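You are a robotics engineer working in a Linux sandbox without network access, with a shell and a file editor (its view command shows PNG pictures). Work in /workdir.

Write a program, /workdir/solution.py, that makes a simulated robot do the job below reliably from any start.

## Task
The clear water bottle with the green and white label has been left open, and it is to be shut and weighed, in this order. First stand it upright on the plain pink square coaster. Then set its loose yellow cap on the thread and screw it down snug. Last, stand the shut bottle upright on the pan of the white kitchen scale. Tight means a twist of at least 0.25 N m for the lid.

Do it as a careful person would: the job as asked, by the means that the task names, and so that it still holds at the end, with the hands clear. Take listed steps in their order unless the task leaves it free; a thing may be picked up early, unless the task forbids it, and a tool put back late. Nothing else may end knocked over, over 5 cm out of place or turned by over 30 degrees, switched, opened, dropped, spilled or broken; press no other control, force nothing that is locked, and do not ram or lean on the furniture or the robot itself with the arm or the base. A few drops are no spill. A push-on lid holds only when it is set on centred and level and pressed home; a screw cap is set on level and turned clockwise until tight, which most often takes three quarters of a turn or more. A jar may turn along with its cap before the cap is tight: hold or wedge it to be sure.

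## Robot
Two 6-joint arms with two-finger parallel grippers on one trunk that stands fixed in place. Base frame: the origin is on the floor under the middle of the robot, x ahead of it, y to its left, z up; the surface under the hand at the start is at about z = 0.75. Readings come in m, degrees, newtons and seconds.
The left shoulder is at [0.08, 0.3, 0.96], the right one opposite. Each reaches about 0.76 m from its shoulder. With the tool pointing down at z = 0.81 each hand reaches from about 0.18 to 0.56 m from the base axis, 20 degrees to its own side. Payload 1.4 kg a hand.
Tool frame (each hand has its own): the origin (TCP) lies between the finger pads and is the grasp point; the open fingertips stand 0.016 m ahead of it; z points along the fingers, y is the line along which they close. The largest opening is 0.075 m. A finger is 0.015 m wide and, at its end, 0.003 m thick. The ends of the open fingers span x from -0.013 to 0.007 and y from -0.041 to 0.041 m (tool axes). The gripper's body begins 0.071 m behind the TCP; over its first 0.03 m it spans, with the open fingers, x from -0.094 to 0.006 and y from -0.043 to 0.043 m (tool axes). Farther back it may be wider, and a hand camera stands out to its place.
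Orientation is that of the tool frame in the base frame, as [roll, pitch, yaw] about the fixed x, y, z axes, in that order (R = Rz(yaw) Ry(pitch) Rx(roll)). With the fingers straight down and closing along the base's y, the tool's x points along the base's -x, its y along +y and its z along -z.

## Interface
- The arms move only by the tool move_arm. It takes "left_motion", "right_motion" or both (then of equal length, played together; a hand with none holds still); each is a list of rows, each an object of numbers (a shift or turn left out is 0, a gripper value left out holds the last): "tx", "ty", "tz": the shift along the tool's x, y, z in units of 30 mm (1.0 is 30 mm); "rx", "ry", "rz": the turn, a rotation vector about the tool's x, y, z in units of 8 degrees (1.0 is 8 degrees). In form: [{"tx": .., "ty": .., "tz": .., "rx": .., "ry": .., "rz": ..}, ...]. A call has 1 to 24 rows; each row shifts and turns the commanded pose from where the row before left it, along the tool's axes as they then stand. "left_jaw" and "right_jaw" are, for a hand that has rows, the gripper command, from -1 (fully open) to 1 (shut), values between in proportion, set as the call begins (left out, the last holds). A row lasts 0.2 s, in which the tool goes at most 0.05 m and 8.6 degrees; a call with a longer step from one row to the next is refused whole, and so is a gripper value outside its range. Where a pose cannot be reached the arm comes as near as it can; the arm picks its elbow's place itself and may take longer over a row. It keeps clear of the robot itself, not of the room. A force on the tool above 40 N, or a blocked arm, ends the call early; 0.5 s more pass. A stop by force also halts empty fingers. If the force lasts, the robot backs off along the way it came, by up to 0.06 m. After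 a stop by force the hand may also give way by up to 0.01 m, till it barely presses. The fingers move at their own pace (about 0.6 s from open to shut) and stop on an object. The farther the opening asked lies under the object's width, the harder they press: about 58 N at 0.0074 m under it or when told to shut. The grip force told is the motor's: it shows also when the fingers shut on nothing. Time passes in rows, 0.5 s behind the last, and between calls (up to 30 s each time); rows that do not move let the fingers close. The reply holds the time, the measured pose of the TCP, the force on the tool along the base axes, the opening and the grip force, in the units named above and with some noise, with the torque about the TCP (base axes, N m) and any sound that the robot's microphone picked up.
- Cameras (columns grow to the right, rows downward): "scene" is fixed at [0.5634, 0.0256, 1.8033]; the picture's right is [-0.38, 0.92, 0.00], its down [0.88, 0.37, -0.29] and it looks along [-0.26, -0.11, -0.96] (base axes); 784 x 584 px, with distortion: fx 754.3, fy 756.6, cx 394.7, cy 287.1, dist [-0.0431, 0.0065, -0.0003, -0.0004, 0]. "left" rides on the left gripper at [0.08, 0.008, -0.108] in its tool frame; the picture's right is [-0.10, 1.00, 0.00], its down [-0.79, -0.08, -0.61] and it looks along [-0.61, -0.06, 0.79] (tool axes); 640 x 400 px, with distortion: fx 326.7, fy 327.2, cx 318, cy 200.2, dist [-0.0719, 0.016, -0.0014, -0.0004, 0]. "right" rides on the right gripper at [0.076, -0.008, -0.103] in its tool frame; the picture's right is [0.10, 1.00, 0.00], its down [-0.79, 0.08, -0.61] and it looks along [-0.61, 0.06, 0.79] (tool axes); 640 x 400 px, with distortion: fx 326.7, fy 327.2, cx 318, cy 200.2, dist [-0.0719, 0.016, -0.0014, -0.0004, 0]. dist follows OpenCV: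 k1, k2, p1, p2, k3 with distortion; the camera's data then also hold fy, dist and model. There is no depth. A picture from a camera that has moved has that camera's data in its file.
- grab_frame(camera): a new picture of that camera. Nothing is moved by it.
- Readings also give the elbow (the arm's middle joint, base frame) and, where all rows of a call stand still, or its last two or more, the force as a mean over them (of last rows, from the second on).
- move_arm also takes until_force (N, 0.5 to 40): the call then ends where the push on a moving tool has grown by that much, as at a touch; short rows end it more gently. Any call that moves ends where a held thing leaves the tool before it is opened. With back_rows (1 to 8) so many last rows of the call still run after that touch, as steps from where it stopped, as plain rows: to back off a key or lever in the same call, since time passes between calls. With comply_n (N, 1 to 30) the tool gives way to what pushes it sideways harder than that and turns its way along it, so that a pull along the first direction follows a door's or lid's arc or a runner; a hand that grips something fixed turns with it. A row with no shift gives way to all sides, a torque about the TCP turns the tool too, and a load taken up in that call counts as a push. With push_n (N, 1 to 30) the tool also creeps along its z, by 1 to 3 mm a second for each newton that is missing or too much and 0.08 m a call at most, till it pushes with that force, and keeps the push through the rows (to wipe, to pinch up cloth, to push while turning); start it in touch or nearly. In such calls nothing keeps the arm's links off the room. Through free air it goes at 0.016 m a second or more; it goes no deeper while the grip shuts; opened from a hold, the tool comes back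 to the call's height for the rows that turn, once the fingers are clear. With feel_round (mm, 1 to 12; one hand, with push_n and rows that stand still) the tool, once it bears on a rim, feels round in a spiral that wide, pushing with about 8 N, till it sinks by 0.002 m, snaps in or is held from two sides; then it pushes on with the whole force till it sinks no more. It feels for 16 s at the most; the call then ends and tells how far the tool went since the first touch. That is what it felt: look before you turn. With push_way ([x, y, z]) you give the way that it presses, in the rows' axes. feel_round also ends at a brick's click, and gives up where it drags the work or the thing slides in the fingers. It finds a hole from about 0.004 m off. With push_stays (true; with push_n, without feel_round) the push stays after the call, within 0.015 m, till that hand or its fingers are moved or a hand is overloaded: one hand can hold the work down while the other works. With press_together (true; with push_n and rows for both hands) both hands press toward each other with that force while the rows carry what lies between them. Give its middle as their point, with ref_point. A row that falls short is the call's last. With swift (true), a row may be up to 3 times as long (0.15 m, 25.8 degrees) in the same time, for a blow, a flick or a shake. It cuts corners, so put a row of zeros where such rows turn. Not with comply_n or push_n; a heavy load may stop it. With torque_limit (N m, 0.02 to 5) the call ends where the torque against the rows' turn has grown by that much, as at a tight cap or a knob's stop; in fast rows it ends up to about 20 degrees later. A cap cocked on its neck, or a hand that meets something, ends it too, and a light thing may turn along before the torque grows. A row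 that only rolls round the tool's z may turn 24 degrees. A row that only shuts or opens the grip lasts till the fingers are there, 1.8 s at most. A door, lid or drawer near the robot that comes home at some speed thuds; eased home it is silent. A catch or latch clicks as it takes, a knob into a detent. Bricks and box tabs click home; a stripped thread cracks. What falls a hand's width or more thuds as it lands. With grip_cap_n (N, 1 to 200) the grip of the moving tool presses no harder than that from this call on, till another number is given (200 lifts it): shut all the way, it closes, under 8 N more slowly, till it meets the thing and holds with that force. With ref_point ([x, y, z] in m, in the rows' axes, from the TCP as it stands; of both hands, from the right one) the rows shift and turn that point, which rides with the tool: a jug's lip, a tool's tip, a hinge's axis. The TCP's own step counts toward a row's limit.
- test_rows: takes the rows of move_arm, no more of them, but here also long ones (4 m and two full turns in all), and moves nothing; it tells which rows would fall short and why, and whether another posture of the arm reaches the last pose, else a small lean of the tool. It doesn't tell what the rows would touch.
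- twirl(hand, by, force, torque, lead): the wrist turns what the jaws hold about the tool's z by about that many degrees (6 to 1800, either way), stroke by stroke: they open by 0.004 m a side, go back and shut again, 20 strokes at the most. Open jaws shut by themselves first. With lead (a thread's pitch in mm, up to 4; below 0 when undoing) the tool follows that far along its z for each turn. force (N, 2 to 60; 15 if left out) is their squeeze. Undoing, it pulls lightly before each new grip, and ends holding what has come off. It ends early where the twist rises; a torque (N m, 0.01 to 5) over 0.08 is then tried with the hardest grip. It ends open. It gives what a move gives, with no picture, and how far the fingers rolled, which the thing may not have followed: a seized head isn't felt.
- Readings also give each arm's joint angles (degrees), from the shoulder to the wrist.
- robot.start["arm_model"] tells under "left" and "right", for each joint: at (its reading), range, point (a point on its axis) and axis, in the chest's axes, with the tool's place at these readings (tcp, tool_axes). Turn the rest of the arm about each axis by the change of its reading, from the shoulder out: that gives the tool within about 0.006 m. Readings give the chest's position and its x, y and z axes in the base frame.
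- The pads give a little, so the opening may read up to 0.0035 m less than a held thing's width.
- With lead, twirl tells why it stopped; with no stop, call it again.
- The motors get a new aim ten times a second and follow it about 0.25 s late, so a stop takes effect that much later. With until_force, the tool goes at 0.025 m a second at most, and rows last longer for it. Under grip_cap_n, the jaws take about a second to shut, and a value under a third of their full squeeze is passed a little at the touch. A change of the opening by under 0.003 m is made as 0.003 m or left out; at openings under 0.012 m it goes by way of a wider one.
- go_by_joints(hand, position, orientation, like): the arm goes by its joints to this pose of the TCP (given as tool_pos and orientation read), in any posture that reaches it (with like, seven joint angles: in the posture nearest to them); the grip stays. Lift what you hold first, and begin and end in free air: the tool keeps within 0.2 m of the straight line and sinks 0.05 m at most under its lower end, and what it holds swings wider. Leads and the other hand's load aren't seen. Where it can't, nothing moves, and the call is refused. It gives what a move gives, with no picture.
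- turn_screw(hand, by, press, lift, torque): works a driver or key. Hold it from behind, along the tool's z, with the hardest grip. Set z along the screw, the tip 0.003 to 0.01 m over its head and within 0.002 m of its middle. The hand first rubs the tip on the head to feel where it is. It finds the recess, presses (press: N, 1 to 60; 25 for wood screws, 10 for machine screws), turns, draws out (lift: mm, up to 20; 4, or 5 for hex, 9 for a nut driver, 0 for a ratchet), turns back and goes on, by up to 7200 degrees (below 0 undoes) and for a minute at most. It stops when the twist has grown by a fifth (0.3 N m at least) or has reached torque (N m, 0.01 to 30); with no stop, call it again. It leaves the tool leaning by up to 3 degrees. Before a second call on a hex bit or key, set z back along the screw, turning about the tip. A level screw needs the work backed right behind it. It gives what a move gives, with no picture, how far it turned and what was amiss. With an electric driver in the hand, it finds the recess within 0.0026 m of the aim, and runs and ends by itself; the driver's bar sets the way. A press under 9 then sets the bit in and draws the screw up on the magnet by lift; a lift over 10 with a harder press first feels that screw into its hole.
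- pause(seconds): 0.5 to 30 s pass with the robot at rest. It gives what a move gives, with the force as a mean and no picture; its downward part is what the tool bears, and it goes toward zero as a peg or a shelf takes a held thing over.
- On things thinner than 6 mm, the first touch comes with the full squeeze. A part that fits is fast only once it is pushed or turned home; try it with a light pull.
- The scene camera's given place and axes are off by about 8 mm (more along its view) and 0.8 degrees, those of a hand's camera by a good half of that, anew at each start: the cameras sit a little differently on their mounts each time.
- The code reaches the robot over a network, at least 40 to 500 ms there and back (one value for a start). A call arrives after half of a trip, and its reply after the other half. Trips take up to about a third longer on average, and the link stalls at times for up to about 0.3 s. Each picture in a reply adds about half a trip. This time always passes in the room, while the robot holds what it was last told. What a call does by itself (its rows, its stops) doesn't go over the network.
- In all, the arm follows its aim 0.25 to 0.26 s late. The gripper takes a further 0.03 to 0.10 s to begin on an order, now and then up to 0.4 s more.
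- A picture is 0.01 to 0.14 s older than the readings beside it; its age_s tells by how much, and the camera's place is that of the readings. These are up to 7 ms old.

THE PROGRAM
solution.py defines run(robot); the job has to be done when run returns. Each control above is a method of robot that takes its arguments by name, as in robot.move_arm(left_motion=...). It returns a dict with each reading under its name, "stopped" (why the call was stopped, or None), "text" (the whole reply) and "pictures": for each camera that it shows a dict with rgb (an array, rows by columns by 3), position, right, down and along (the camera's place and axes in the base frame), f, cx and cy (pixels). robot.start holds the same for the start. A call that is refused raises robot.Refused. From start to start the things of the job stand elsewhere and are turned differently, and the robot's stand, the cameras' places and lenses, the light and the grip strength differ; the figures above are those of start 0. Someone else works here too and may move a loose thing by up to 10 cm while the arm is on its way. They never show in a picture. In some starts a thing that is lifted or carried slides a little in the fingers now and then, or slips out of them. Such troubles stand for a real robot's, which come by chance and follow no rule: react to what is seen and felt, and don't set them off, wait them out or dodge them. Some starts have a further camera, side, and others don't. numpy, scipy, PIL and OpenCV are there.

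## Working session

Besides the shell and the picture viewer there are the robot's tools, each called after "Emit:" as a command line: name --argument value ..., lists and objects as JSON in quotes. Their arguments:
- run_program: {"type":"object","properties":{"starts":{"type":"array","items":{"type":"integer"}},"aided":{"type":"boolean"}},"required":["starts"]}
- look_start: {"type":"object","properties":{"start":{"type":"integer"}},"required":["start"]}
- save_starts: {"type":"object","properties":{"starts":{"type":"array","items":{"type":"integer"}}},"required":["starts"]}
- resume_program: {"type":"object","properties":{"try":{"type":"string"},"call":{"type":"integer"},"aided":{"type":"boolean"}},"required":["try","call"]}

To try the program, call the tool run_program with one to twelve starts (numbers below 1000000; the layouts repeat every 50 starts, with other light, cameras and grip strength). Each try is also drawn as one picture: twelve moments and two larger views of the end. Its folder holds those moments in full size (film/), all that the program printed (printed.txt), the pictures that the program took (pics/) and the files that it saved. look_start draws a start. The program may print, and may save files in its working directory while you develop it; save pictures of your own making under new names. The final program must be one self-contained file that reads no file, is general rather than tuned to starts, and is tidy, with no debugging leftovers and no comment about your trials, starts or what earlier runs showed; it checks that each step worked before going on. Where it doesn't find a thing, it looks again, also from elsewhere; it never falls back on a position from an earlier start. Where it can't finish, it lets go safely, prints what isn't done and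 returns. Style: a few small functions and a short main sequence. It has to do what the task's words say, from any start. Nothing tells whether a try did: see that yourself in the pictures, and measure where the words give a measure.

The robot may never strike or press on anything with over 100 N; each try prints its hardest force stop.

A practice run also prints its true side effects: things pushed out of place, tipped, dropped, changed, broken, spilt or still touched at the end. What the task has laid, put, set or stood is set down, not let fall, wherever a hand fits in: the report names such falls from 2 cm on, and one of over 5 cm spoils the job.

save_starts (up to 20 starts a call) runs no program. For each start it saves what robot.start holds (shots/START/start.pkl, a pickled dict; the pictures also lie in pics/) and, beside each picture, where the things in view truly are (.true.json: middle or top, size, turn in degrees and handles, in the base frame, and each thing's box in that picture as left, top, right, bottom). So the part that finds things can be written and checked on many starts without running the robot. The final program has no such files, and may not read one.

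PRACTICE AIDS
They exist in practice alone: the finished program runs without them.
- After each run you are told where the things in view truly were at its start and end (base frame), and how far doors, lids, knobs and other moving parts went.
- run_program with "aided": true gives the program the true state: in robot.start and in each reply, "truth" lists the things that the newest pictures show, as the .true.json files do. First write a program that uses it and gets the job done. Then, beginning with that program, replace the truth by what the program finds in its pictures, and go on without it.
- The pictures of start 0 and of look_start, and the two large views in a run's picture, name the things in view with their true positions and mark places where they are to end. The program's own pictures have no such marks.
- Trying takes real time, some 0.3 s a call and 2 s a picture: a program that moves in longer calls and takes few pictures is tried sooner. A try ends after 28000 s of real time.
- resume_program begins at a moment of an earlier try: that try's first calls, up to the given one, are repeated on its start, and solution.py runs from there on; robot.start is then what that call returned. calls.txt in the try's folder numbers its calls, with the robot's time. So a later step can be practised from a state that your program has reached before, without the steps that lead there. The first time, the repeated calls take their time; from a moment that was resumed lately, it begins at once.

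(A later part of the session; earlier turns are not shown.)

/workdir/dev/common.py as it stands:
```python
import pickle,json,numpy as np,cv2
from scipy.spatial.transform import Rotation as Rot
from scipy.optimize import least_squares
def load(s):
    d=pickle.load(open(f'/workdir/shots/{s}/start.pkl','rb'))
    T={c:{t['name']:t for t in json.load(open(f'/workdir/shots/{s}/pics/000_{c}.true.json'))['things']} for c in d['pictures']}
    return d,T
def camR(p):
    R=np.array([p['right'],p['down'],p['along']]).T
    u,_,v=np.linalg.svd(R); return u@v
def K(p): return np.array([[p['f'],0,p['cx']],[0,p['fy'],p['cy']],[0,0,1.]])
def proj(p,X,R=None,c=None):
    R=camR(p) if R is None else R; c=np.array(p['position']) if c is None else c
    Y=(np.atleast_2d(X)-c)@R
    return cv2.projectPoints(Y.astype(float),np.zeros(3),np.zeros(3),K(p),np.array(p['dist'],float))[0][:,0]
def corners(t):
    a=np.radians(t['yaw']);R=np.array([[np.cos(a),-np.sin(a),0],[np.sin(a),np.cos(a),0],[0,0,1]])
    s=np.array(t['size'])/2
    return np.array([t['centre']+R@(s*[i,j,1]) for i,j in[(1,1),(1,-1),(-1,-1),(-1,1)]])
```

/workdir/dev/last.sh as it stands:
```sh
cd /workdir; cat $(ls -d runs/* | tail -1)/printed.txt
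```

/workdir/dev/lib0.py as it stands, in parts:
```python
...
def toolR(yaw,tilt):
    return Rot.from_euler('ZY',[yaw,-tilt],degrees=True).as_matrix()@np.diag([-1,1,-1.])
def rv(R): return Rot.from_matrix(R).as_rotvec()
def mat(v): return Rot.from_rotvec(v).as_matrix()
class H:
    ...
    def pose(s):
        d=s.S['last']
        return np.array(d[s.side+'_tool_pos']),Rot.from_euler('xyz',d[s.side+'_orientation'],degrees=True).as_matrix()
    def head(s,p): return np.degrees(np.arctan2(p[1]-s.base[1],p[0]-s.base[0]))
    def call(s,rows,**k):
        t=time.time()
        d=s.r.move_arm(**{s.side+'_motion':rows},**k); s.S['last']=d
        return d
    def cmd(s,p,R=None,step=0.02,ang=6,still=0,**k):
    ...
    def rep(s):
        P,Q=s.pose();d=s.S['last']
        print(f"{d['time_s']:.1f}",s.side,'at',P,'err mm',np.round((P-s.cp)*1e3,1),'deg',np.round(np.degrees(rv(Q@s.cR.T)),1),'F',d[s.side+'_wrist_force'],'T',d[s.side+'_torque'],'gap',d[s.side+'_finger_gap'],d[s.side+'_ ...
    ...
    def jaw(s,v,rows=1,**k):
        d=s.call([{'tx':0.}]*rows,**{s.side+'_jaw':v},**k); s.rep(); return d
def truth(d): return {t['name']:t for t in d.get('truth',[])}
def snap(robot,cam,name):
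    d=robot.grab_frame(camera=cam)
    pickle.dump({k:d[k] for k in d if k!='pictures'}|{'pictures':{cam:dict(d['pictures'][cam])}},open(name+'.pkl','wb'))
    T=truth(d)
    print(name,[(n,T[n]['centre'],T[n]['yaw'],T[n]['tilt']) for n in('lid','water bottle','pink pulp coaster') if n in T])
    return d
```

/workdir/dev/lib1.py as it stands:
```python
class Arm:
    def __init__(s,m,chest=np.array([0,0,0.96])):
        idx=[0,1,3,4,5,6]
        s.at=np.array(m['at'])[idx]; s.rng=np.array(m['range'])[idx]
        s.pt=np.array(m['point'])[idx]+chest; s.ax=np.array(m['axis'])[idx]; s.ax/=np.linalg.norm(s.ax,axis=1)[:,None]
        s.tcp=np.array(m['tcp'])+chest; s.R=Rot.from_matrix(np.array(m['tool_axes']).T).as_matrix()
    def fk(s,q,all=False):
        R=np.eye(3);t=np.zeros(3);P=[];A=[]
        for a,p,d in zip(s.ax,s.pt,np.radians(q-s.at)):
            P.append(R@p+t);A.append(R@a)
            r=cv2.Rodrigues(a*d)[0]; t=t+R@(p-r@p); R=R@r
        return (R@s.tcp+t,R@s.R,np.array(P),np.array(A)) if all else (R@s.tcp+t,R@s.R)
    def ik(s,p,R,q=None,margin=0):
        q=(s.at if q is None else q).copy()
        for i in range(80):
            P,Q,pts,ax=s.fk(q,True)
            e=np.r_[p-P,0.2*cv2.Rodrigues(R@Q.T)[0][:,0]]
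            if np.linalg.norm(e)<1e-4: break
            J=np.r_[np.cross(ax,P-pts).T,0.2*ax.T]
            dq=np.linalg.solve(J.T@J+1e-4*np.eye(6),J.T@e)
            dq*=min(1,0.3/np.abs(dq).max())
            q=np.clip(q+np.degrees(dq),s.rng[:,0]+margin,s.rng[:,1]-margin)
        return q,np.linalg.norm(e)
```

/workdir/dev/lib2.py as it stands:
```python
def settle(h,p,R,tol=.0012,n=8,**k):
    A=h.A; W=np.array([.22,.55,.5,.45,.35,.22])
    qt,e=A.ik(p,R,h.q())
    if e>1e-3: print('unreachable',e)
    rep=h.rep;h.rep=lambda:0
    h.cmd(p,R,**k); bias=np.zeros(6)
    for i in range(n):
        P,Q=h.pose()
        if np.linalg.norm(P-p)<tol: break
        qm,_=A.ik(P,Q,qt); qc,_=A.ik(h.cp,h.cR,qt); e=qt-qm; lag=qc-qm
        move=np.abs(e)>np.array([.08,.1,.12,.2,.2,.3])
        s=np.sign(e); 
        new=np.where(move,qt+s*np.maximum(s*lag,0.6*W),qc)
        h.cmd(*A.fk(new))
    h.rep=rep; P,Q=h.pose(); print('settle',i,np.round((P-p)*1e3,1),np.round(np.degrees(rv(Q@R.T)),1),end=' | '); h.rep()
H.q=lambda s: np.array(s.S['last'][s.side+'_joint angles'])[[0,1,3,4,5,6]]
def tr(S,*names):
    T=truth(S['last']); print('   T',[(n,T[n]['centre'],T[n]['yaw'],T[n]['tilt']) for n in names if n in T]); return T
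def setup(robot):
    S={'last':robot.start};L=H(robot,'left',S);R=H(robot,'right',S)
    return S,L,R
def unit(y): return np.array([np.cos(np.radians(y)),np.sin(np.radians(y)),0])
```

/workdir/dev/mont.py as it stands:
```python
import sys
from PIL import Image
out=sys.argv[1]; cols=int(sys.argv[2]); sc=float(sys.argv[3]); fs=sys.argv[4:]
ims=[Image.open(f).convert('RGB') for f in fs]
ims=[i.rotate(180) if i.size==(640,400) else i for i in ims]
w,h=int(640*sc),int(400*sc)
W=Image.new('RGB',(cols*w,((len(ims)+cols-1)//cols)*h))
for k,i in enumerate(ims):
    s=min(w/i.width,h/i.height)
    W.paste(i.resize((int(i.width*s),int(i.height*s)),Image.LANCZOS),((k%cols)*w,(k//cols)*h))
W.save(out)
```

View /workdir/pics/a.png

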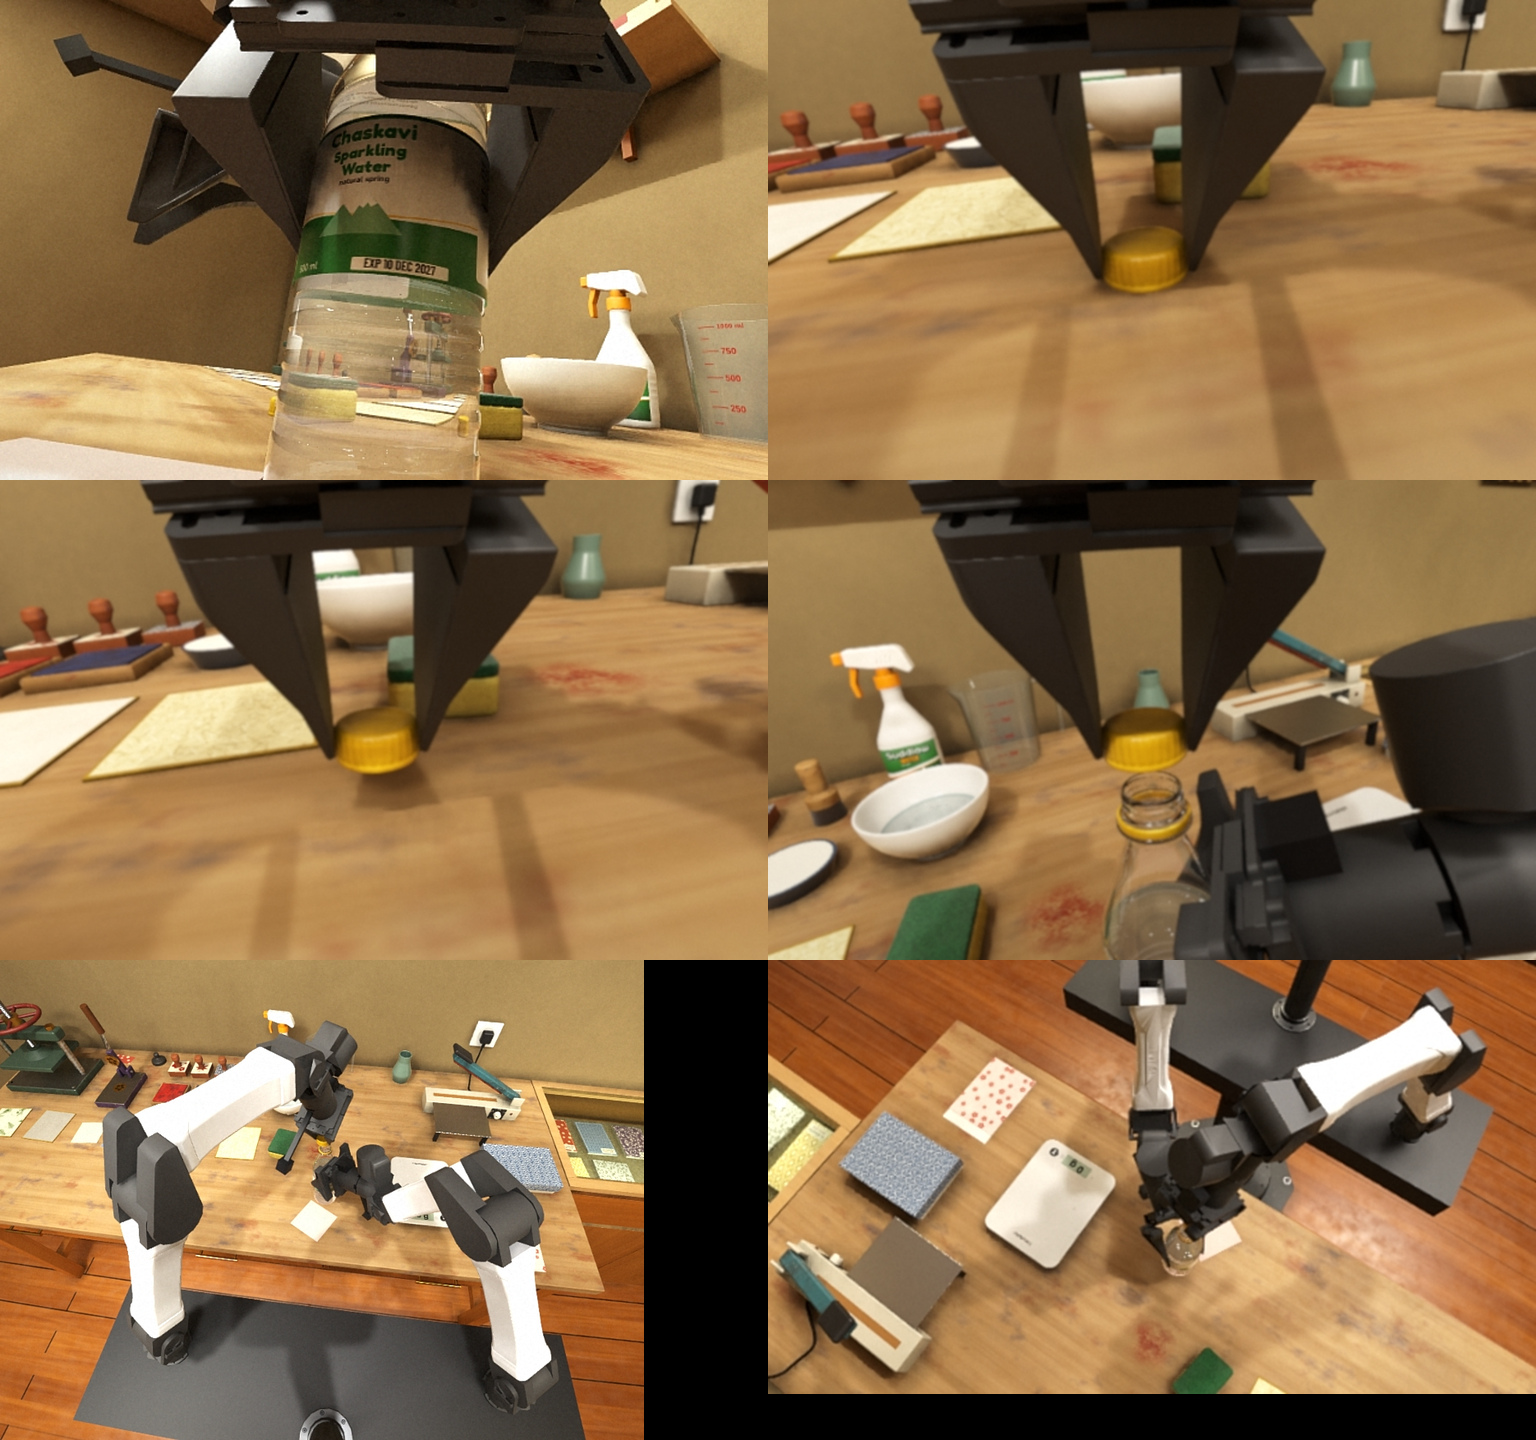

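```bash
cd /workdir; cat > dev/p4.py <<'E'
def turn(h,pivot,deg,dz=0,step=5,**k):
    n=int(np.ceil(abs(deg)/step));rows=[];p0,R0=h.cp,h.cR
    for i in range(1,n+1):
        M=mat([0,0,np.radians(deg*i/n)]);P=pivot+M@(p0-pivot)+[0,0,dz*i/n];Q=M@R0
        t=h.cR.T@(P-h.cp)/.03;r=np.degrees(rv(h.cR.T@Q))/8
        rows.append(dict(zip(['tx','ty','tz','rx','ry','rz'],map(float,np.r_[t,r]))));h.cp,h.cR=P,Q
    d=h.call(rows,**k);h.rep()
    if d['stopped']: print('STOP',d['stopped'])
    return d
def run(robot):
    S,L,R=setup(robot)
    L.cp,L.cR,R.cp,R.cR,m=pickle.load(open('/workdir/dev/state.pkl','rb'))
    for h in (L,R): h.A=Arm(m[h.side])
    L.cmd(L.cp);T=tr(S,'lid','water bottle');P,Q=L.pose()
    b=np.array(T['water bottle']['centre']);c=np.array(T['lid']['centre'])
    g=P+np.r_[b[:2],.974]-c
    settle(L,g,Q,step=.005);T=tr(S,'lid','water bottle');snap(robot,'left','l1')
    for i in range(8):
        L.cmd(L.cp+[0,0,-.004]);tr(S,'lid','water bottle')
    snap(robot,'left','l2')
    for i in range(4):
        turn(L,L.cp+L.cR[:,2]*.012,-15);T=tr(S,'lid','water bottle')
    print(T['lid'])
    snap(robot,'left','l3')
    pickle.dump((L.cp,L.cR,R.cp,R.cR,m),open('/workdir/dev/state2.pkl','wb'))
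E
cat dev/lib0.py dev/lib1.py dev/lib2.py dev/p4.py > solution.py
```

```text
(no output)
```

Emit:
resume_program --try "005_start1" --call 56 --aided true

```text
start 1: the program ran to its end; ended at 86 s after 25 calls; force stops 0; side effects: coaster was pushed out of place; bottle is still touched; bottle/cap is still touched; picture: runs/006_start1/film.png
truly, at the start (base frame, m): water bottle middle [0.681, 0.06, 0.856], turned -51.0 degrees; pink pulp coaster middle [0.478, 0.065, 0.751], turned -114.0 degrees; kitchen scale pan top [0.551, -0.2, 0.768], turned -90.0 degrees; kitchen scale tare button middle [0.447, -0.255, 0.769], slid to -0.0 (shut 0.0, open 0.002); lid middle [0.533, 0.27, 0.756], turned -90.0 degrees; pink cards in an open sleeve middle [0.42, -0.45, 0.751], turned -90.0 degrees; kitchen scale middle [0.533, -0.2, 0.759], turned -90.0 degrees; right bench drawer middle [0.528, -0.264, 0.63], slid to 0.0 (shut 0.0, open 0.36); middle bench drawer middle [0.528, 0.351, 0.63], slid to 0.0 (shut 0.0, open 0.36); sponge middle [0.65, 0.215, 0.766]; rough cream art board middle [0.655, 0.36, 0.751], turned -88.0 degrees; blue wave gift box lid middle [0.64, -0.49, 0.779], turned -88.0 degrees; blue wave gift box middle [0.64, -0.49, 0.77], turned -88.0 degrees; blank art board middle [0.66, 0.51, 0.751], turned -92.0 degrees
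truly, at the end (base frame, m): water bottle middle [0.492, 0.064, 0.857], turned -52.0 degrees; pink pulp coaster middle [0.409, 0.086, 0.751], turned -120.0 degrees; kitchen scale pan top [0.551, -0.2, 0.768], turned -90.0 degrees; lid middle [0.493, 0.062, 0.963], turned -162.0 degrees; sponge middle [0.65, 0.215, 0.766]; kitchen scale middle [0.533, -0.2, 0.759], turned -90.0 degrees; kitchen scale tare button middle [0.447, -0.255, 0.769], slid to -0.0 (shut 0.0, open 0.002); rough cream art board middle [0.655, 0.36, 0.751], turned -88.0 degrees; middle bench drawer middle [0.528, 0.351, 0.63], slid to 0.0 (shut 0.0, open 0.36); rinsing bowl middle [0.83, 0.23, 0.784], turned -90.0 degrees; right bench drawer middle [0.528, -0.264, 0.63], slid to 0.0 (shut 0.0, open 0.36)
truly, parts that move: kitchen scale tare button slides from 0 (shut) to 2 (open) mm: -0 at the start, -0 to -0 on the way, -0 at the end; right bench drawer slides from 0 (shut) to 360 (open) mm: 0 at the start, 0 to 0 on the way, 0 at the end; middle bench drawer slides from 0 (shut) to 360 (open) mm: 0 at the start, 0 to 0 on the way, 0 at the end
 F [3.2, -1.8, 5.3] T [0.02, 0.14, -0.04] gap 0.0311 16.7
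   T [('lid', [0.491, 0.065, 0.963], -104.0, 0), ('water bottle', [0.491, 0.065, 0.857], -51.0, 0)]
77.7 left at [0.4834 0.0667 0.9744] err mm [ 1.3 -0.8 13.1] deg [-0.4 -1.   0.1] F [4.2, -2.3, 7.6] T [0.08, 0.16, 0.0] gap 0.0311 16.4
   T [('lid', [0.491, 0.065, 0.963], -104.0, 0), ('water bottle', [0.491, 0.065, 0.857], -52.0, 0)]
78.5 left at [0.4836 0.0669 0.9741] err mm [ 1.5 -0.6 16.8] deg [-0.6 -1.5  0.1] F [3.5, -2.2, 8.2] T [0.1, 0.13, -0.04] gap 0.0311 16.5
   T [('lid', [0.491, 0.065, 0.963], -104.0, 0), ('water bottle', [0.491, 0.065, 0.857], -52.0, 0)]
79.3 left at [0.4838 0.067  0.9739] err mm [ 1.7 -0.5 20.6] deg [-0.7 -1.8  0.1] F [3.3, -1.8, 8.4] T [0.1, 0.13, -0.04] gap 0.0311 16.1
   T [('lid', [0.491, 0.065, 0.963], -104.0, 0), ('water bottle', [0.491, 0.065, 0.857], -52.0, 0)]
80.2 left at [0.484  0.0667 0.9735] err mm [ 1.9 -0.8 24.2] deg [-0.9 -2.3  0.1] F [0.9, -0.1, 9.2] T [0.08, 0.11, -0.03] gap 0.0311 16.2
   T [('lid', [0.492, 0.065, 0.963], -104.0, 0), ('water bottle', [0.491, 0.065, 0.857], -52.0, 0)]
l2 [('lid', [0.492, 0.065, 0.963], -104.0, 0), ('water bottle', [0.491, 0.065, 0.857], -52.0, 0), ('pink pulp coaster', [0.409, 0.086, 0.751], -120.0, 0)]
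81.6 left at [0.486  0.0669 0.9739] err mm [ 3.2 -2.  24.6] deg [-1.3 -2.7  0.9] F [-1.2, 0.8, 8.1] T [0.0, 0.12, 0.16] gap 0.0311 16.5
   T [('lid', [0.493, 0.063, 0.963], -117.0, 1), ('water bottle', [0.492, 0.064, 0.857], -52.0, 1)]
82.8 left at [0.487  0.0679 0.9739] err mm [ 3.2 -2.2 24.6] deg [-2.  -2.6  1. ] F [-9.0, 4.6, 2.5] T [-0.22, 0.04, 0.13] gap 0.0311 16.9
   T [('lid', [0.493, 0.062, 0.963], -132.0, 1), ('water bottle', [0.492, 0.064, 0.857], -52.0, 1)]
84.1 left at [0.4884 0.069  0.9736] err mm [ 3.3 -1.9 24.3] deg [-2.4 -2.5  1.1] F [-10.1, 2.8, 3.3] T [-0.1, 0.05, 0.14] gap 0.0311 16.9
   T [('lid', [0.493, 0.062, 0.963], -147.0, 1), ('water bottle', [0.492, 0.064, 0.857], -52.0, 1)]
85.3 left at [0.4896 0.0695 0.9739] err mm [ 3.  -1.9 24.6] deg [-2.4 -2.6  1.5] F [-4.8, 3.1, 3.4] T [-0.12, 0.21, 0.1] gap 0.0311 16.6
   T [('lid', [0.493, 0.062, 0.963], -162.0, 1), ('water bottle', [0.492, 0.064, 0.857], -52.0, 1)]
{'name': 'lid', 'centre': [0.493, 0.062, 0.963], 'size': [0.032, 0.032, 0.013], 'yaw': -162.0, 'tilt': 1, 'foot_top_z': [0.956, 0.97]}
l3 [('lid', [0.493, 0.062, 0.963], -162.0, 1), ('water bottle', [0.492, 0.064, 0.857], -52.0, 1), ('pink pulp coaster', [0.409, 0.086, 0.751], -120.0, 0)]
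```

```bash
bash /workdir/dev/last.sh | cut -c1-200 | head -18; cd /workdir; cd $(ls -d runs/* | tail -1); pwd; tail -1 calls.txt; cd pics; python3 /workdir/dev/mont.py /workdir/pics/a.png 2 1.2 $(ls *left.png | tail -3)
```

```text
65.2 left at [0.4766 0.0715 1.0005] err mm [-1.1  1.1  2.1] deg [-0.4 -0.5  0.1] F [-4.6, 3.3, -3.0] T [-0.04, -0.03, -0.02] gap 0.0308 15.9
   T [('lid', [0.485, 0.069, 0.989], -105.0, 1), ('water bottle', [0.491, 0.066, 0.857], -51.0, 0)]
settle 7 [-0.2 -0.4 -0.4] [-0.1 -0.1  0. ] | 73.2 left at [0.4824 0.0681 0.9851] err mm [0.3 0.6 3.8] deg [-0.3 -0.4  0.2] F [-4.4, 2.9, -0.8] T [-0.02, -0.08, 0.02] gap 0.0308 15.8
   T [('lid', [0.49, 0.065, 0.973], -105.0, 1), ('water bottle', [0.491, 0.066, 0.857], -51.0, 0)]
l1 [('lid', [0.49, 0.065, 0.973], -105.0, 1), ('water bottle', [0.491, 0.066, 0.856], -51.0, 0), ('pink pulp coaster', [0.409, 0.086, 0.751], -120.0, 0)]
74.2 left at [0.4828 0.068  0.9829] err mm [0.7 0.5 5.6] deg [-0.3 -0.5  0.2] F [-0.7, -0.2, 1.6] T [0.02, 0.02, 0.0] gap 0.0308 16.5
   T [('lid', [0.49, 0.065, 0.971], -105.0, 1), ('water bottle', [0.491, 0.066, 0.856], -51.0, 0)]
75.1 left at [0.4829 0.0673 0.9812] err mm [ 0.8 -0.2  7.9] deg [-0.3 -0.6  0. ] F [3.4, -1.7, 5.2] T [0.05, 0.09, 0.01] gap 0.0311 16.5
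   T [('lid', [0.491, 0.065, 0.969], -105.0, 1), ('water bottle', [0.491, 0.066, 0.857], -51.0, 0)]
76.0 left at [0.4833 0.0672 0.981 ] err mm [ 1.2 -0.3 11.7] deg [-0.4 -0.9  0.1] F [4.8, -1.6, 7.1] T [0.03, 0.1, 0.04] gap 0.0311 16.0
   T [('lid', [0.491, 0.065, 0.969], -105.0, 2), ('water bottle', [0.491, 0.066, 0.857], -51.0, 0)]
76.8 left at [0.4829 0.0672 0.9745] err mm [ 0.8 -0.3  9.2] deg [-0.2 -0.7  0.2] F [3.2, -1.8, 5.3] T [0.02, 0.14, -0.04] gap 0.0311 16.7
   T [('lid', [0.491, 0.065, 0.963], -104.0, 0), ('water bottle', [0.491, 0.065, 0.857], -51.0, 0)]
77.7 left at [0.4834 0.0667 0.9744] err mm [ 1.3 -0.8 13.1] deg [-0.4 -1.   0.1] F [4.2, -2.3, 7.6] T [0.08, 0.16, 0.0] gap 0.0311 16.4
   T [('lid', [0.491, 0.065, 0.963], -104.0, 0), ('water bottle', [0.491, 0.065, 0.857], -52.0, 0)]
78.5 left at [0.4836 0.0669 0.9741] err mm [ 1.5 -0.6 16.8] deg [-0.6 -1.5  0.1] F [3.5, -2.2, 8.2] T [0.1, 0.13, -0.04] gap 0.0311 16.5
   T [('lid', [0.491, 0.065, 0.963], -104.0, 0), ('water bottle', [0.491, 0.065, 0.857], -52.0, 0)]
79.3 left at [0.4838 0.067  0.9739] err mm [ 1.7 -0.5 20.6] deg [-0.7 -1.8  0.1] F [3.3, -1.8, 8.4] T [0.1, 0.13, -0.04] gap 0.0311 16.1
/workdir/runs/006_start1
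81 85.5 s grab_frame
```

View /workdir/pics/a.png

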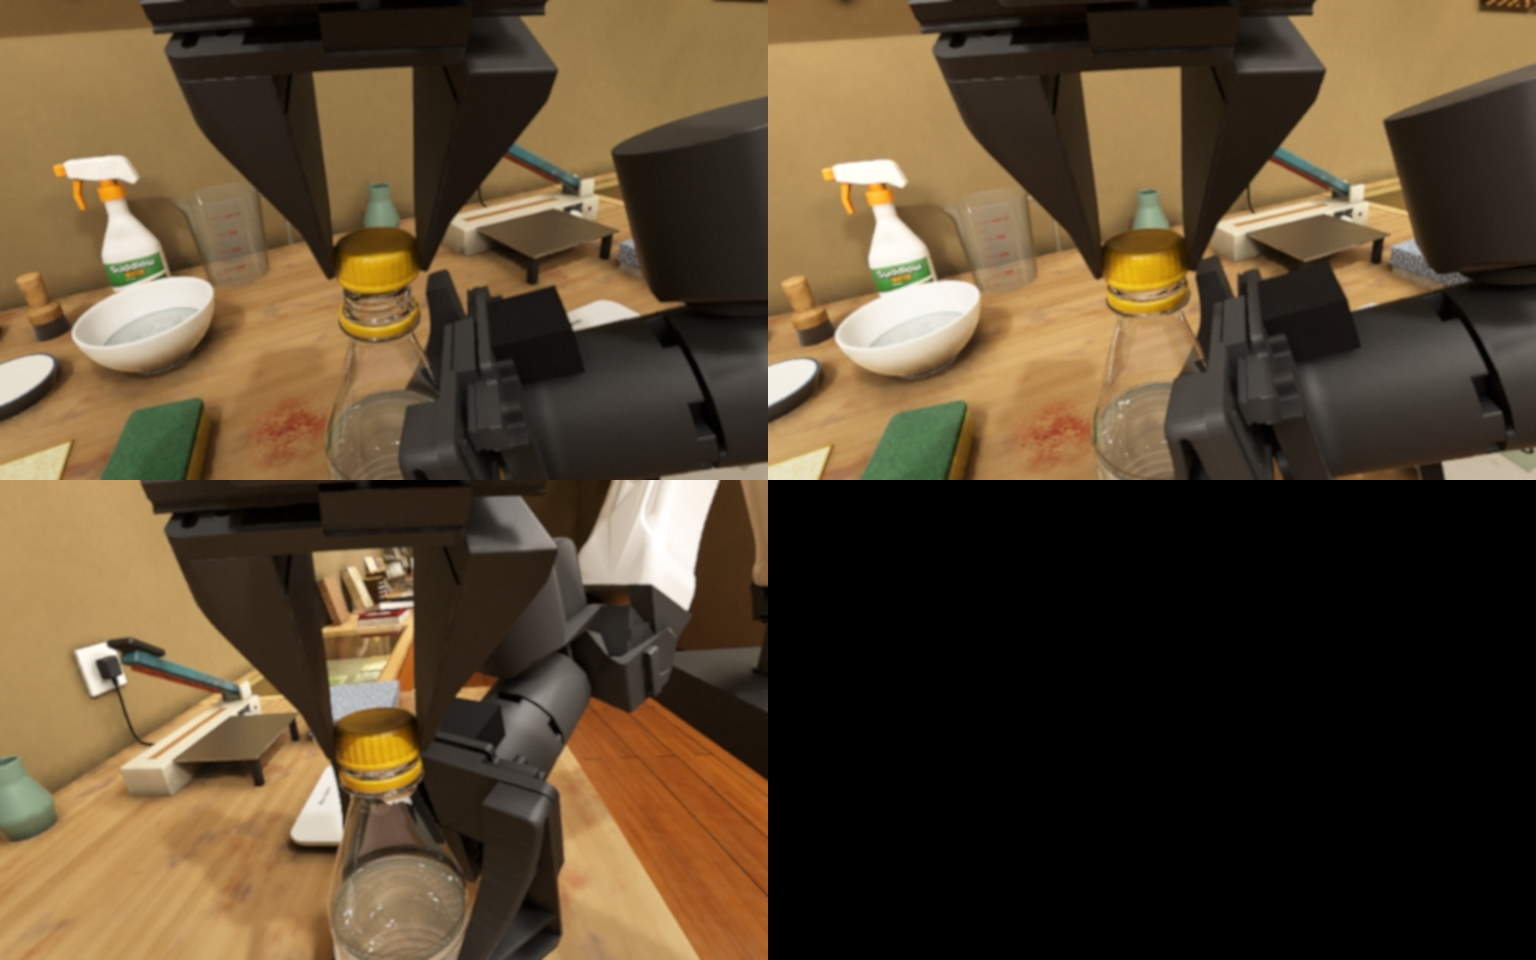

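```bash
cd /workdir; sed -n '1,/return d/p' dev/p4.py >> dev/lib2.py; cat > dev/p5.py <<'E'
def run(robot):
    S,L,R=setup(robot)
    L.cp,L.cR,R.cp,R.cR,m=pickle.load(open('/workdir/dev/state2.pkl','rb'))
    for h in (L,R): h.A=Arm(m[h.side])
    rep=L.rep;L.rep=lambda:0
    L.cmd(L.cp+[0,0,.02]);T=tr(S,'lid','water bottle')
    b=np.array(T['water bottle']['centre']);y0=L.head(b)
    for s in range(5):
        L.jaw(-.3,rows=3);P,Q=L.pose();T=tr(S,'lid')
        y=np.degrees(np.arctan2(Q[1,2],Q[0,2]))
        c=np.array(T['lid']['centre'])
        if s==0: off=c-(P+Q[:,2]*.012);print('off',off)
        turn(L,L.cp+L.cR[:,2]*.012,y0+25-y)
        Q=toolR(y0+25,30);settle(L,c-off-Q[:,2]*.012,Q)
        L.jaw(1,rows=6,grip_cap_n=25)
        for i in range(4):
            d=turn(L,L.cp+L.cR[:,2]*.012,-20,dz=-.0002);T=truth(d);P,Q=L.pose()
            print(s,i,T['lid']['centre'],T['lid']['yaw'],T['lid']['tilt'],T['water bottle']['yaw'],'lag',np.round(np.degrees(rv(Q@L.cR.T)),1),d['left_wrist_force'],d['left_torque'],d['right_torque'],d['left_finger_gap'],[l for l in d['text'].split('\n') if 'sound' in l])
        snap(robot,'left','l%d'%s)
    pickle.dump((L.cp,L.cR,R.cp,R.cR,m),open('/workdir/dev/state3.pkl','wb'))
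E
cat dev/lib0.py dev/lib1.py dev/lib2.py dev/p5.py > solution.py
```

```text
(no output)
```

Emit:
resume_program --try "006_start1" --call 81 --aided true

```text
start 1: the program ran to its end; ended at 165 s after 49 calls; force stops 0; side effects: coaster was pushed out of place; bottle is still touched; bottle/cap is still touched; picture: runs/007_start1/film.png
truly, at the start (base frame, m): water bottle middle [0.681, 0.06, 0.856], turned -51.0 degrees; pink pulp coaster middle [0.478, 0.065, 0.751], turned -114.0 degrees; kitchen scale pan top [0.551, -0.2, 0.768], turned -90.0 degrees; kitchen scale tare button middle [0.447, -0.255, 0.769], slid to -0.0 (shut 0.0, open 0.002); lid middle [0.533, 0.27, 0.756], turned -90.0 degrees; pink cards in an open sleeve middle [0.42, -0.45, 0.751], turned -90.0 degrees; kitchen scale middle [0.533, -0.2, 0.759], turned -90.0 degrees; right bench drawer middle [0.528, -0.264, 0.63], slid to 0.0 (shut 0.0, open 0.36); middle bench drawer middle [0.528, 0.351, 0.63], slid to 0.0 (shut 0.0, open 0.36); sponge middle [0.65, 0.215, 0.766]; rough cream art board middle [0.655, 0.36, 0.751], turned -88.0 degrees; blue wave gift box lid middle [0.64, -0.49, 0.779], turned -88.0 degrees; blue wave gift box middle [0.64, -0.49, 0.77], turned -88.0 degrees; blank art board middle [0.66, 0.51, 0.751], turned -92.0 degrees
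truly, at the end (base frame, m): water bottle middle [0.497, 0.06, 0.857], turned -55.0 degrees; pink pulp coaster middle [0.409, 0.086, 0.751], turned -120.0 degrees; kitchen scale pan top [0.551, -0.2, 0.768], turned -90.0 degrees; lid middle [0.497, 0.06, 0.96], turned -19.0 degrees; sponge middle [0.65, 0.215, 0.766]; kitchen scale middle [0.533, -0.2, 0.759], turned -90.0 degrees; kitchen scale tare button middle [0.447, -0.255, 0.769], slid to -0.0 (shut 0.0, open 0.002); rough cream art board middle [0.655, 0.36, 0.751], turned -88.0 degrees; middle bench drawer middle [0.528, 0.351, 0.63], slid to 0.0 (shut 0.0, open 0.36); rinsing bowl middle [0.83, 0.23, 0.784], turned -90.0 degrees; right bench drawer middle [0.528, -0.264, 0.63], slid to 0.0 (shut 0.0, open 0.36)
truly, parts that move: kitchen scale tare button slides from 0 (shut) to 2 (open) mm: -0 at the start, -0 to -0 on the way, -0 at the end; right bench drawer slides from 0 (shut) to 360 (open) mm: 0 at the start, 0 to 0 on the way, 0 at the end; middle bench drawer slides from 0 (shut) to 360 (open) mm: 0 at the start, 0 to 0 on the way, 0 at the end
.0 lag [ 0.4 -0.7  0.2] [-10.0, 3.3, -0.7] [-0.02, -0.21, 0.1] [0.12, 0.14, 0.01] 0.0308 []
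l1 [('lid', [0.493, 0.063, 0.961], 38.0, 0), ('water bottle', [0.493, 0.063, 0.857], -52.0, 0), ('pink pulp coaster', [0.409, 0.086, 0.751], -120.0, 0)]
   T [('lid', [0.493, 0.063, 0.961], 38.0, 0)]
settle 1 [0.1 0.4 0.2] [ 0.  -0.  -0.3] | 2 0 [0.494, 0.062, 0.961] 19.0 1 -52.0 lag [-0.8 -0.3  0.7] [8.7, -4.0, 5.0] [-0.09, 0.11, 0.17] [0.02, 0.23, -0.1] 0.0308 []
2 1 [0.494, 0.062, 0.96] 0.0 1 -52.0 lag [-1.2 -0.2  2. ] [-9.5, 3.7, 0.1] [-0.18, -0.05, 0.38] [0.07, 0.14, -0.27] 0.0308 []
2 2 [0.496, 0.062, 0.96] -11.0 0 -53.0 lag [-0.6 -0.   2.5] [-9.8, 3.7, -0.6] [-0.04, -0.07, 0.57] [0.16, 0.11, -0.38] 0.0308 []
2 3 [0.496, 0.061, 0.96] -18.0 0 -54.0 lag [-0.1 -0.2  2.8] [-7.1, 2.0, 0.1] [-0.02, 0.19, 0.52] [0.01, 0.05, -0.5] 0.0308 []
l2 [('lid', [0.496, 0.061, 0.96], -18.0, 0), ('water bottle', [0.496, 0.061, 0.857], -54.0, 0), ('pink pulp coaster', [0.409, 0.086, 0.751], -120.0, 0)]
   T [('lid', [0.495, 0.062, 0.96], -17.0, 0)]
settle 1 [-0.3  0.4  0.2] [ 0.2 -0.2 -0.2] | 3 0 [0.497, 0.062, 0.96] -18.0 0 -55.0 lag [-1.2 -0.9  3. ] [-1.3, -1.3, 1.0] [-0.08, -0.05, 0.55] [0.11, 0.15, -0.39] 0.0308 []
3 1 [0.496, 0.061, 0.96] -18.0 0 -55.0 lag [-1.4 -0.6  2.1] [0.8, -3.0, 0.6] [-0.09, -0.07, 0.47] [0.2, 0.14, -0.25] 0.0308 []
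3 2 [0.497, 0.061, 0.96] -19.0 0 -55.0 lag [-0.8 -0.2  2.6] [-8.3, 1.4, 0.3] [-0.07, -0.08, 0.5] [0.12, 0.2, -0.35] 0.0308 []
3 3 [0.497, 0.061, 0.96] -19.0 0 -55.0 lag [ 0.  -0.1  2.5] [-7.5, 2.2, -0.3] [-0.01, 0.15, 0.51] [0.07, 0.04, -0.5] 0.0308 []
l3 [('lid', [0.497, 0.061, 0.96], -19.0, 0), ('water bottle', [0.497, 0.061, 0.857], -55.0, 0), ('pink pulp coaster', [0.409, 0.086, 0.751], -120.0, 0)]
   T [('lid', [0.495, 0.062, 0.96], -18.0, 0)]
settle 0 [-1.1  0.2 -0. ] [-0.3  0.  -0.5] | 4 0 [0.497, 0.061, 0.96] -19.0 0 -55.0 lag [-0.8 -0.4  3.1] [3.6, -3.8, 4.0] [0.01, 0.01, 0.51] [0.14, 0.15, -0.31] 0.0308 []
4 1 [0.497, 0.061, 0.96] -19.0 0 -55.0 lag [-0.9 -0.7  2.4] [-6.7, 3.9, 0.2] [-0.12, -0.07, 0.43] [0.09, 0.04, -0.38] 0.0308 []
4 2 [0.497, 0.061, 0.96] -19.0 0 -55.0 lag [-0.3 -0.1  2.4] [-7.5, 1.8, 1.1] [-0.06, -0.04, 0.47] [0.15, 0.13, -0.36] 0.0308 []
4 3 [0.497, 0.06, 0.96] -19.0 0 -55.0 lag [ 0.2 -0.1  2.6] [-10.1, 3.6, 0.1] [0.01, -0.03, 0.46] [0.08, 0.11, -0.37] 0.0308 []
l4 [('lid', [0.497, 0.06, 0.96], -19.0, 0), ('water bottle', [0.497, 0.06, 0.857], -55.0, 0), ('pink pulp coaster', [0.409, 0.086, 0.751], -120.0, 0)]
```

```bash
bash /workdir/dev/last.sh | cut -c1-170 | head -28; cd /workdir; cd $(ls -d runs/* | tail -1); pwd; tail -1 calls.txt; cd pics; python3 /workdir/dev/mont.py /workdir/pics/a.png 3 .8 $(ls *left.png | tail -5)
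```

```text
   T [('lid', [0.493, 0.063, 0.963], -163.0, 1), ('water bottle', [0.492, 0.064, 0.857], -52.0, 1)]
   T [('lid', [0.492, 0.063, 0.962], -163.0, 0)]
off [ 0.0001 -0.0021 -0.0031]
settle 1 [ 0.2 -0.6  0.9] [-0.1 -0.2 -0. ] | 0 0 [0.493, 0.063, 0.962] 178.0 1 -52.0 lag [-0.1 -0.4  0.6] [8.4, -3.5, 5.1] [-0.11, 0.11, 0.13] [0.1, 0.21, -0.13] 0.0308 [
0 1 [0.493, 0.063, 0.962] 158.0 1 -52.0 lag [-0.5 -0.4  0.7] [-3.9, 1.3, 1.0] [-0.12, -0.07, 0.08] [0.09, 0.19, -0.05] 0.0308 []
0 2 [0.493, 0.062, 0.962] 138.0 1 -52.0 lag [-0.5 -0.7  0.6] [-7.4, 2.7, 0.7] [-0.13, -0.01, 0.13] [0.08, 0.12, -0.1] 0.0308 []
0 3 [0.493, 0.063, 0.962] 117.0 1 -52.0 lag [-0.  -0.5  0.5] [-5.4, 2.2, -0.3] [0.03, -0.04, 0.05] [0.07, 0.09, -0.04] 0.0308 []
l0 [('lid', [0.493, 0.063, 0.962], 117.0, 1), ('water bottle', [0.493, 0.063, 0.857], -52.0, 0), ('pink pulp coaster', [0.409, 0.086, 0.751], -120.0, 0)]
   T [('lid', [0.493, 0.063, 0.962], 117.0, 0)]
settle 0 [-1.1 -0.2 -0.1] [-0.3  0.1 -0.4] | 1 0 [0.493, 0.063, 0.961] 98.0 0 -52.0 lag [ 0.  -0.   0.7] [4.2, -2.8, 3.6] [-0.06, 0.03, 0.11] [0.03, 0.2, -0.04] 0.0308 []
1 1 [0.493, 0.063, 0.961] 79.0 0 -52.0 lag [-0.3 -0.4  1. ] [-3.1, 1.0, -0.2] [-0.1, 0.01, 0.12] [0.06, 0.11, -0.08] 0.0308 []
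1 2 [0.493, 0.063, 0.961] 59.0 0 -52.0 lag [-0.1 -0.6  0.7] [-2.5, 0.7, 0.4] [-0.05, -0.08, 0.07] [0.08, 0.17, -0.04] 0.0308 []
1 3 [0.493, 0.063, 0.961] 38.0 0 -52.0 lag [ 0.4 -0.7  0.2] [-10.0, 3.3, -0.7] [-0.02, -0.21, 0.1] [0.12, 0.14, 0.01] 0.0308 []
l1 [('lid', [0.493, 0.063, 0.961], 38.0, 0), ('water bottle', [0.493, 0.063, 0.857], -52.0, 0), ('pink pulp coaster', [0.409, 0.086, 0.751], -120.0, 0)]
   T [('lid', [0.493, 0.063, 0.961], 38.0, 0)]
settle 1 [0.1 0.4 0.2] [ 0.  -0.  -0.3] | 2 0 [0.494, 0.062, 0.961] 19.0 1 -52.0 lag [-0.8 -0.3  0.7] [8.7, -4.0, 5.0] [-0.09, 0.11, 0.17] [0.02, 0.23, -0.1] 0.0308 []
2 1 [0.494, 0.062, 0.96] 0.0 1 -52.0 lag [-1.2 -0.2  2. ] [-9.5, 3.7, 0.1] [-0.18, -0.05, 0.38] [0.07, 0.14, -0.27] 0.0308 []
2 2 [0.496, 0.062, 0.96] -11.0 0 -53.0 lag [-0.6 -0.   2.5] [-9.8, 3.7, -0.6] [-0.04, -0.07, 0.57] [0.16, 0.11, -0.38] 0.0308 []
2 3 [0.496, 0.061, 0.96] -18.0 0 -54.0 lag [-0.1 -0.2  2.8] [-7.1, 2.0, 0.1] [-0.02, 0.19, 0.52] [0.01, 0.05, -0.5] 0.0308 []
l2 [('lid', [0.496, 0.061, 0.96], -18.0, 0), ('water bottle', [0.496, 0.061, 0.857], -54.0, 0), ('pink pulp coaster', [0.409, 0.086, 0.751], -120.0, 0)]
   T [('lid', [0.495, 0.062, 0.96], -17.0, 0)]
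settle 1 [-0.3  0.4  0.2] [ 0.2 -0.2 -0.2] | 3 0 [0.497, 0.062, 0.96] -18.0 0 -55.0 lag [-1.2 -0.9  3. ] [-1.3, -1.3, 1.0] [-0.08, -0.05, 0.55] [0.11, 0.15, -0.39] 0.0308
3 1 [0.496, 0.061, 0.96] -18.0 0 -55.0 lag [-1.4 -0.6  2.1] [0.8, -3.0, 0.6] [-0.09, -0.07, 0.47] [0.2, 0.14, -0.25] 0.0308 []
3 2 [0.497, 0.061, 0.96] -19.0 0 -55.0 lag [-0.8 -0.2  2.6] [-8.3, 1.4, 0.3] [-0.07, -0.08, 0.5] [0.12, 0.2, -0.35] 0.0308 []
3 3 [0.497, 0.061, 0.96] -19.0 0 -55.0 lag [ 0.  -0.1  2.5] [-7.5, 2.2, -0.3] [-0.01, 0.15, 0.51] [0.07, 0.04, -0.5] 0.0308 []
l3 [('lid', [0.497, 0.061, 0.96], -19.0, 0), ('water bottle', [0.497, 0.061, 0.857], -55.0, 0), ('pink pulp coaster', [0.409, 0.086, 0.751], -120.0, 0)]
   T [('lid', [0.495, 0.062, 0.96], -18.0, 0)]
settle 0 [-1.1  0.2 -0. ] [-0.3  0.  -0.5] | 4 0 [0.497, 0.061, 0.96] -19.0 0 -55.0 lag [-0.8 -0.4  3.1] [3.6, -3.8, 4.0] [0.01, 0.01, 0.51] [0.14, 0.15, -0.31] 0.0308 []
/workdir/runs/007_start1
130 165.1 s grab_frame
```

View /workdir/pics/a.png

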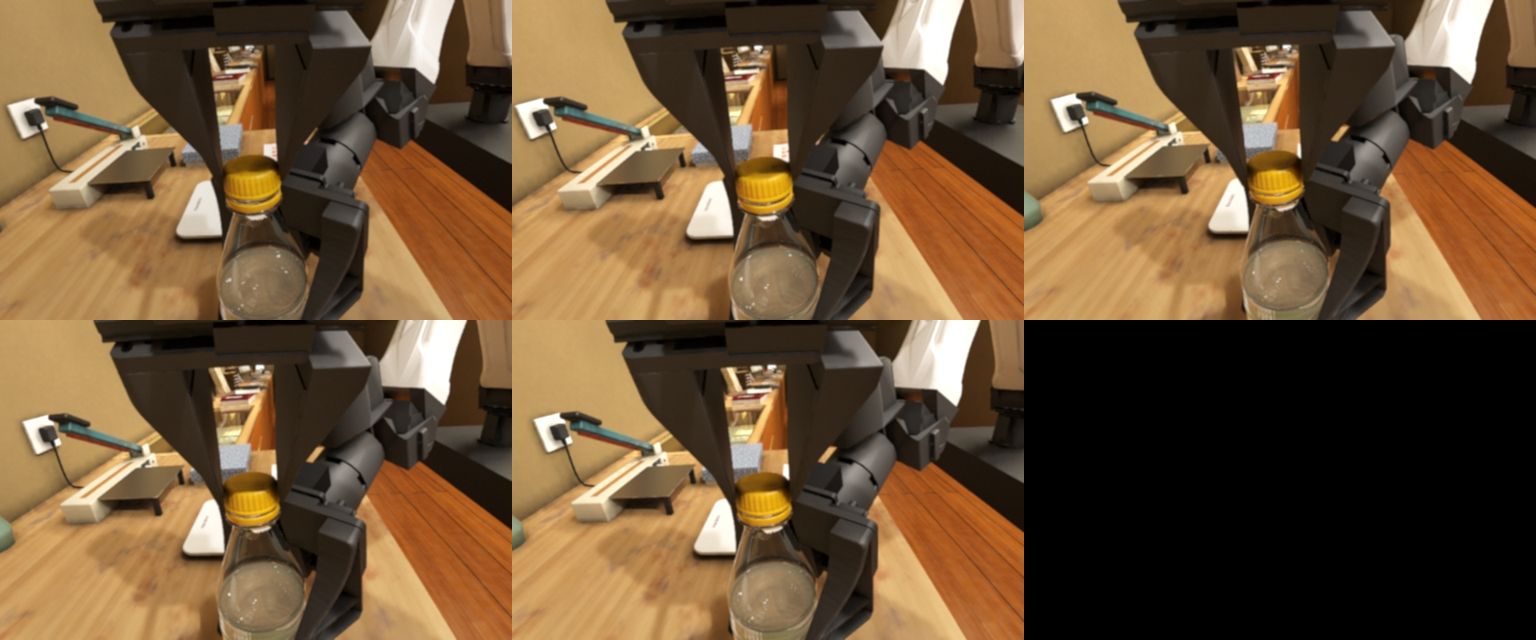

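```bash
cd /workdir/dev; cat > e3.py <<'E'
from common import *
from PIL import Image
np.set_printoptions(precision=1,suppress=True,linewidth=200)
W=Image.new('RGB',(1600,960))
for s in range(12):
    d,T=load(s)
    o=[]
    for k,c in enumerate(['left','right']):
        p=d['pictures'][c]; Q=Rot.from_euler('xyz',d[c+'_orientation'],degrees=True).as_matrix();P=np.array(d[c+'_tool_pos'])
        o.append((Q.T@(p['position']-P)*1e3, Rot.from_matrix(Q.T@camR(p)).as_euler('xyz',degrees=True),p['f'],p['cx']))
        im=Image.fromarray(p['rgb']).crop((200,140,450,215)).resize((400,120),Image.LANCZOS)
        W.paste(im,(((s%2)*2+k)*400,(s//2)*160))
    print(s,*o[0],*o[1],T['left'].get('sponge',{}).get('centre'))
W.save('../pics/a.png')
for s in range(12,40):
    d,T=load(s); print(T['scene'].get('sponge',{}).get('centre'),end='')
E
python3 e3.py
```

```text
0 [  79.2    7.1 -106.6] [-37.7   0.1  95.6] 326.7 318.0 [  76.5   -8.5 -103.2] [-37.7   0.1  84.4] 326.7 318.0 [0.6, 0.215, 0.766]
1 [  79.     8.  -106.9] [-37.7  -0.   95.6] 326.7 318.0 [  79.3   -8.5 -107.9] [-37.8   0.   84.4] 326.7 318.0 [0.65, 0.215, 0.766]
2 [  79.1    7.7 -107.1] [-37.6   0.1  95.6] 326.7 318.0 [  79.8   -8.6 -107.7] [-37.7   0.   84.3] 326.7 318.0 [0.7, 0.165, 0.766]
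3 [  79.2    7.4 -106.9] [-37.7   0.1  95.6] 326.7 318.0 [  80.    -8.6 -107.9] [-37.7   0.   84.5] 326.7 318.0 [0.65, 0.115, 0.766]
4 [  80.3    7.9 -107.1] [-37.7   0.1  95.7] 326.7 318.0 [  80.8   -7.3 -107.1] [-37.7   0.1  84.4] 326.7 318.0 [0.65, 0.215, 0.766]
5 [  79.5    7.4 -106.9] [-37.8  -0.   95.7] 326.7 318.0 [  80.3   -8.4 -108. ] [-37.7   0.   84.4] 326.7 318.0 [0.65, 0.165, 0.766]
6 [  80.4    7.9 -106.7] [-37.8  -0.2  95.6] 326.7 318.0 [  80.2   -7.3 -107.7] [-37.8  -0.1  84.6] 326.7 318.0 [0.65, 0.165, 0.766]
7 [  79.     8.  -106.9] [-37.8  -0.   95.6] 326.7 318.0 [  79.6   -8.9 -108. ] [-37.8  -0.   84.4] 326.7 318.0 [0.65, 0.115, 0.766]
8 [  79.3    8.2 -106.8] [-37.7   0.   95.6] 326.7 318.0 [  79.3   -8.2 -107.3] [-37.8  -0.   84.4] 326.7 318.0 [0.65, 0.165, 0.766]
9 [  79.3    8.2 -106.9] [-37.7   0.   95.5] 326.7 318.0 [  79.6   -8.2 -107.8] [-37.8  -0.   84.4] 326.7 318.0 [0.65, 0.215, 0.766]
10 [  79.6    7.3 -106.6] [-37.7   0.   95.6] 326.7 318.0 [  79.8   -8.3 -107.7] [-37.7  -0.   84.4] 326.7 318.0 [0.65, 0.165, 0.766]
11 [  80.3    7.2 -106.6] [-37.7  -0.1  95.7] 326.7 318.0 [  80.6   -7.5 -107.9] [-37.7  -0.1  84.4] 326.7 318.0 [0.65, 0.165, 0.766]
[0.6, 0.165, 0.766][0.6, 0.115, 0.766][0.65, 0.115, 0.766][0.65, 0.165, 0.766][0.65, 0.215, 0.766][0.65, 0.215, 0.766][0.6, 0.115, 0.766][0.65, 0.115, 0.766][0.65, 0.165, 0.766][0.65, 0.165, 0.766][0.7, 0.165, 0.766][0.65, 0.165, 0.766][0.65, 0.215, 0.766][0.7, 0.165, 0.766][0.6, 0.165, 0.766][0.65, 0.165, 0.766][0.65, 0.115, 0.766][0.65, 0.215, 0.766][0.7, 0.165, 0.766][0.7, 0.115, 0.766][0.7, 0.115, 0.766][0.65, 0.165, 0.766][0.7, 0.215, 0.766][0.7, 0.115, 0.766][0.6, 0.165, 0.766][0.6, 0.215, 0.766][0.65, 0.165, 0.766][0.7, 0.215, 0.766]
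```

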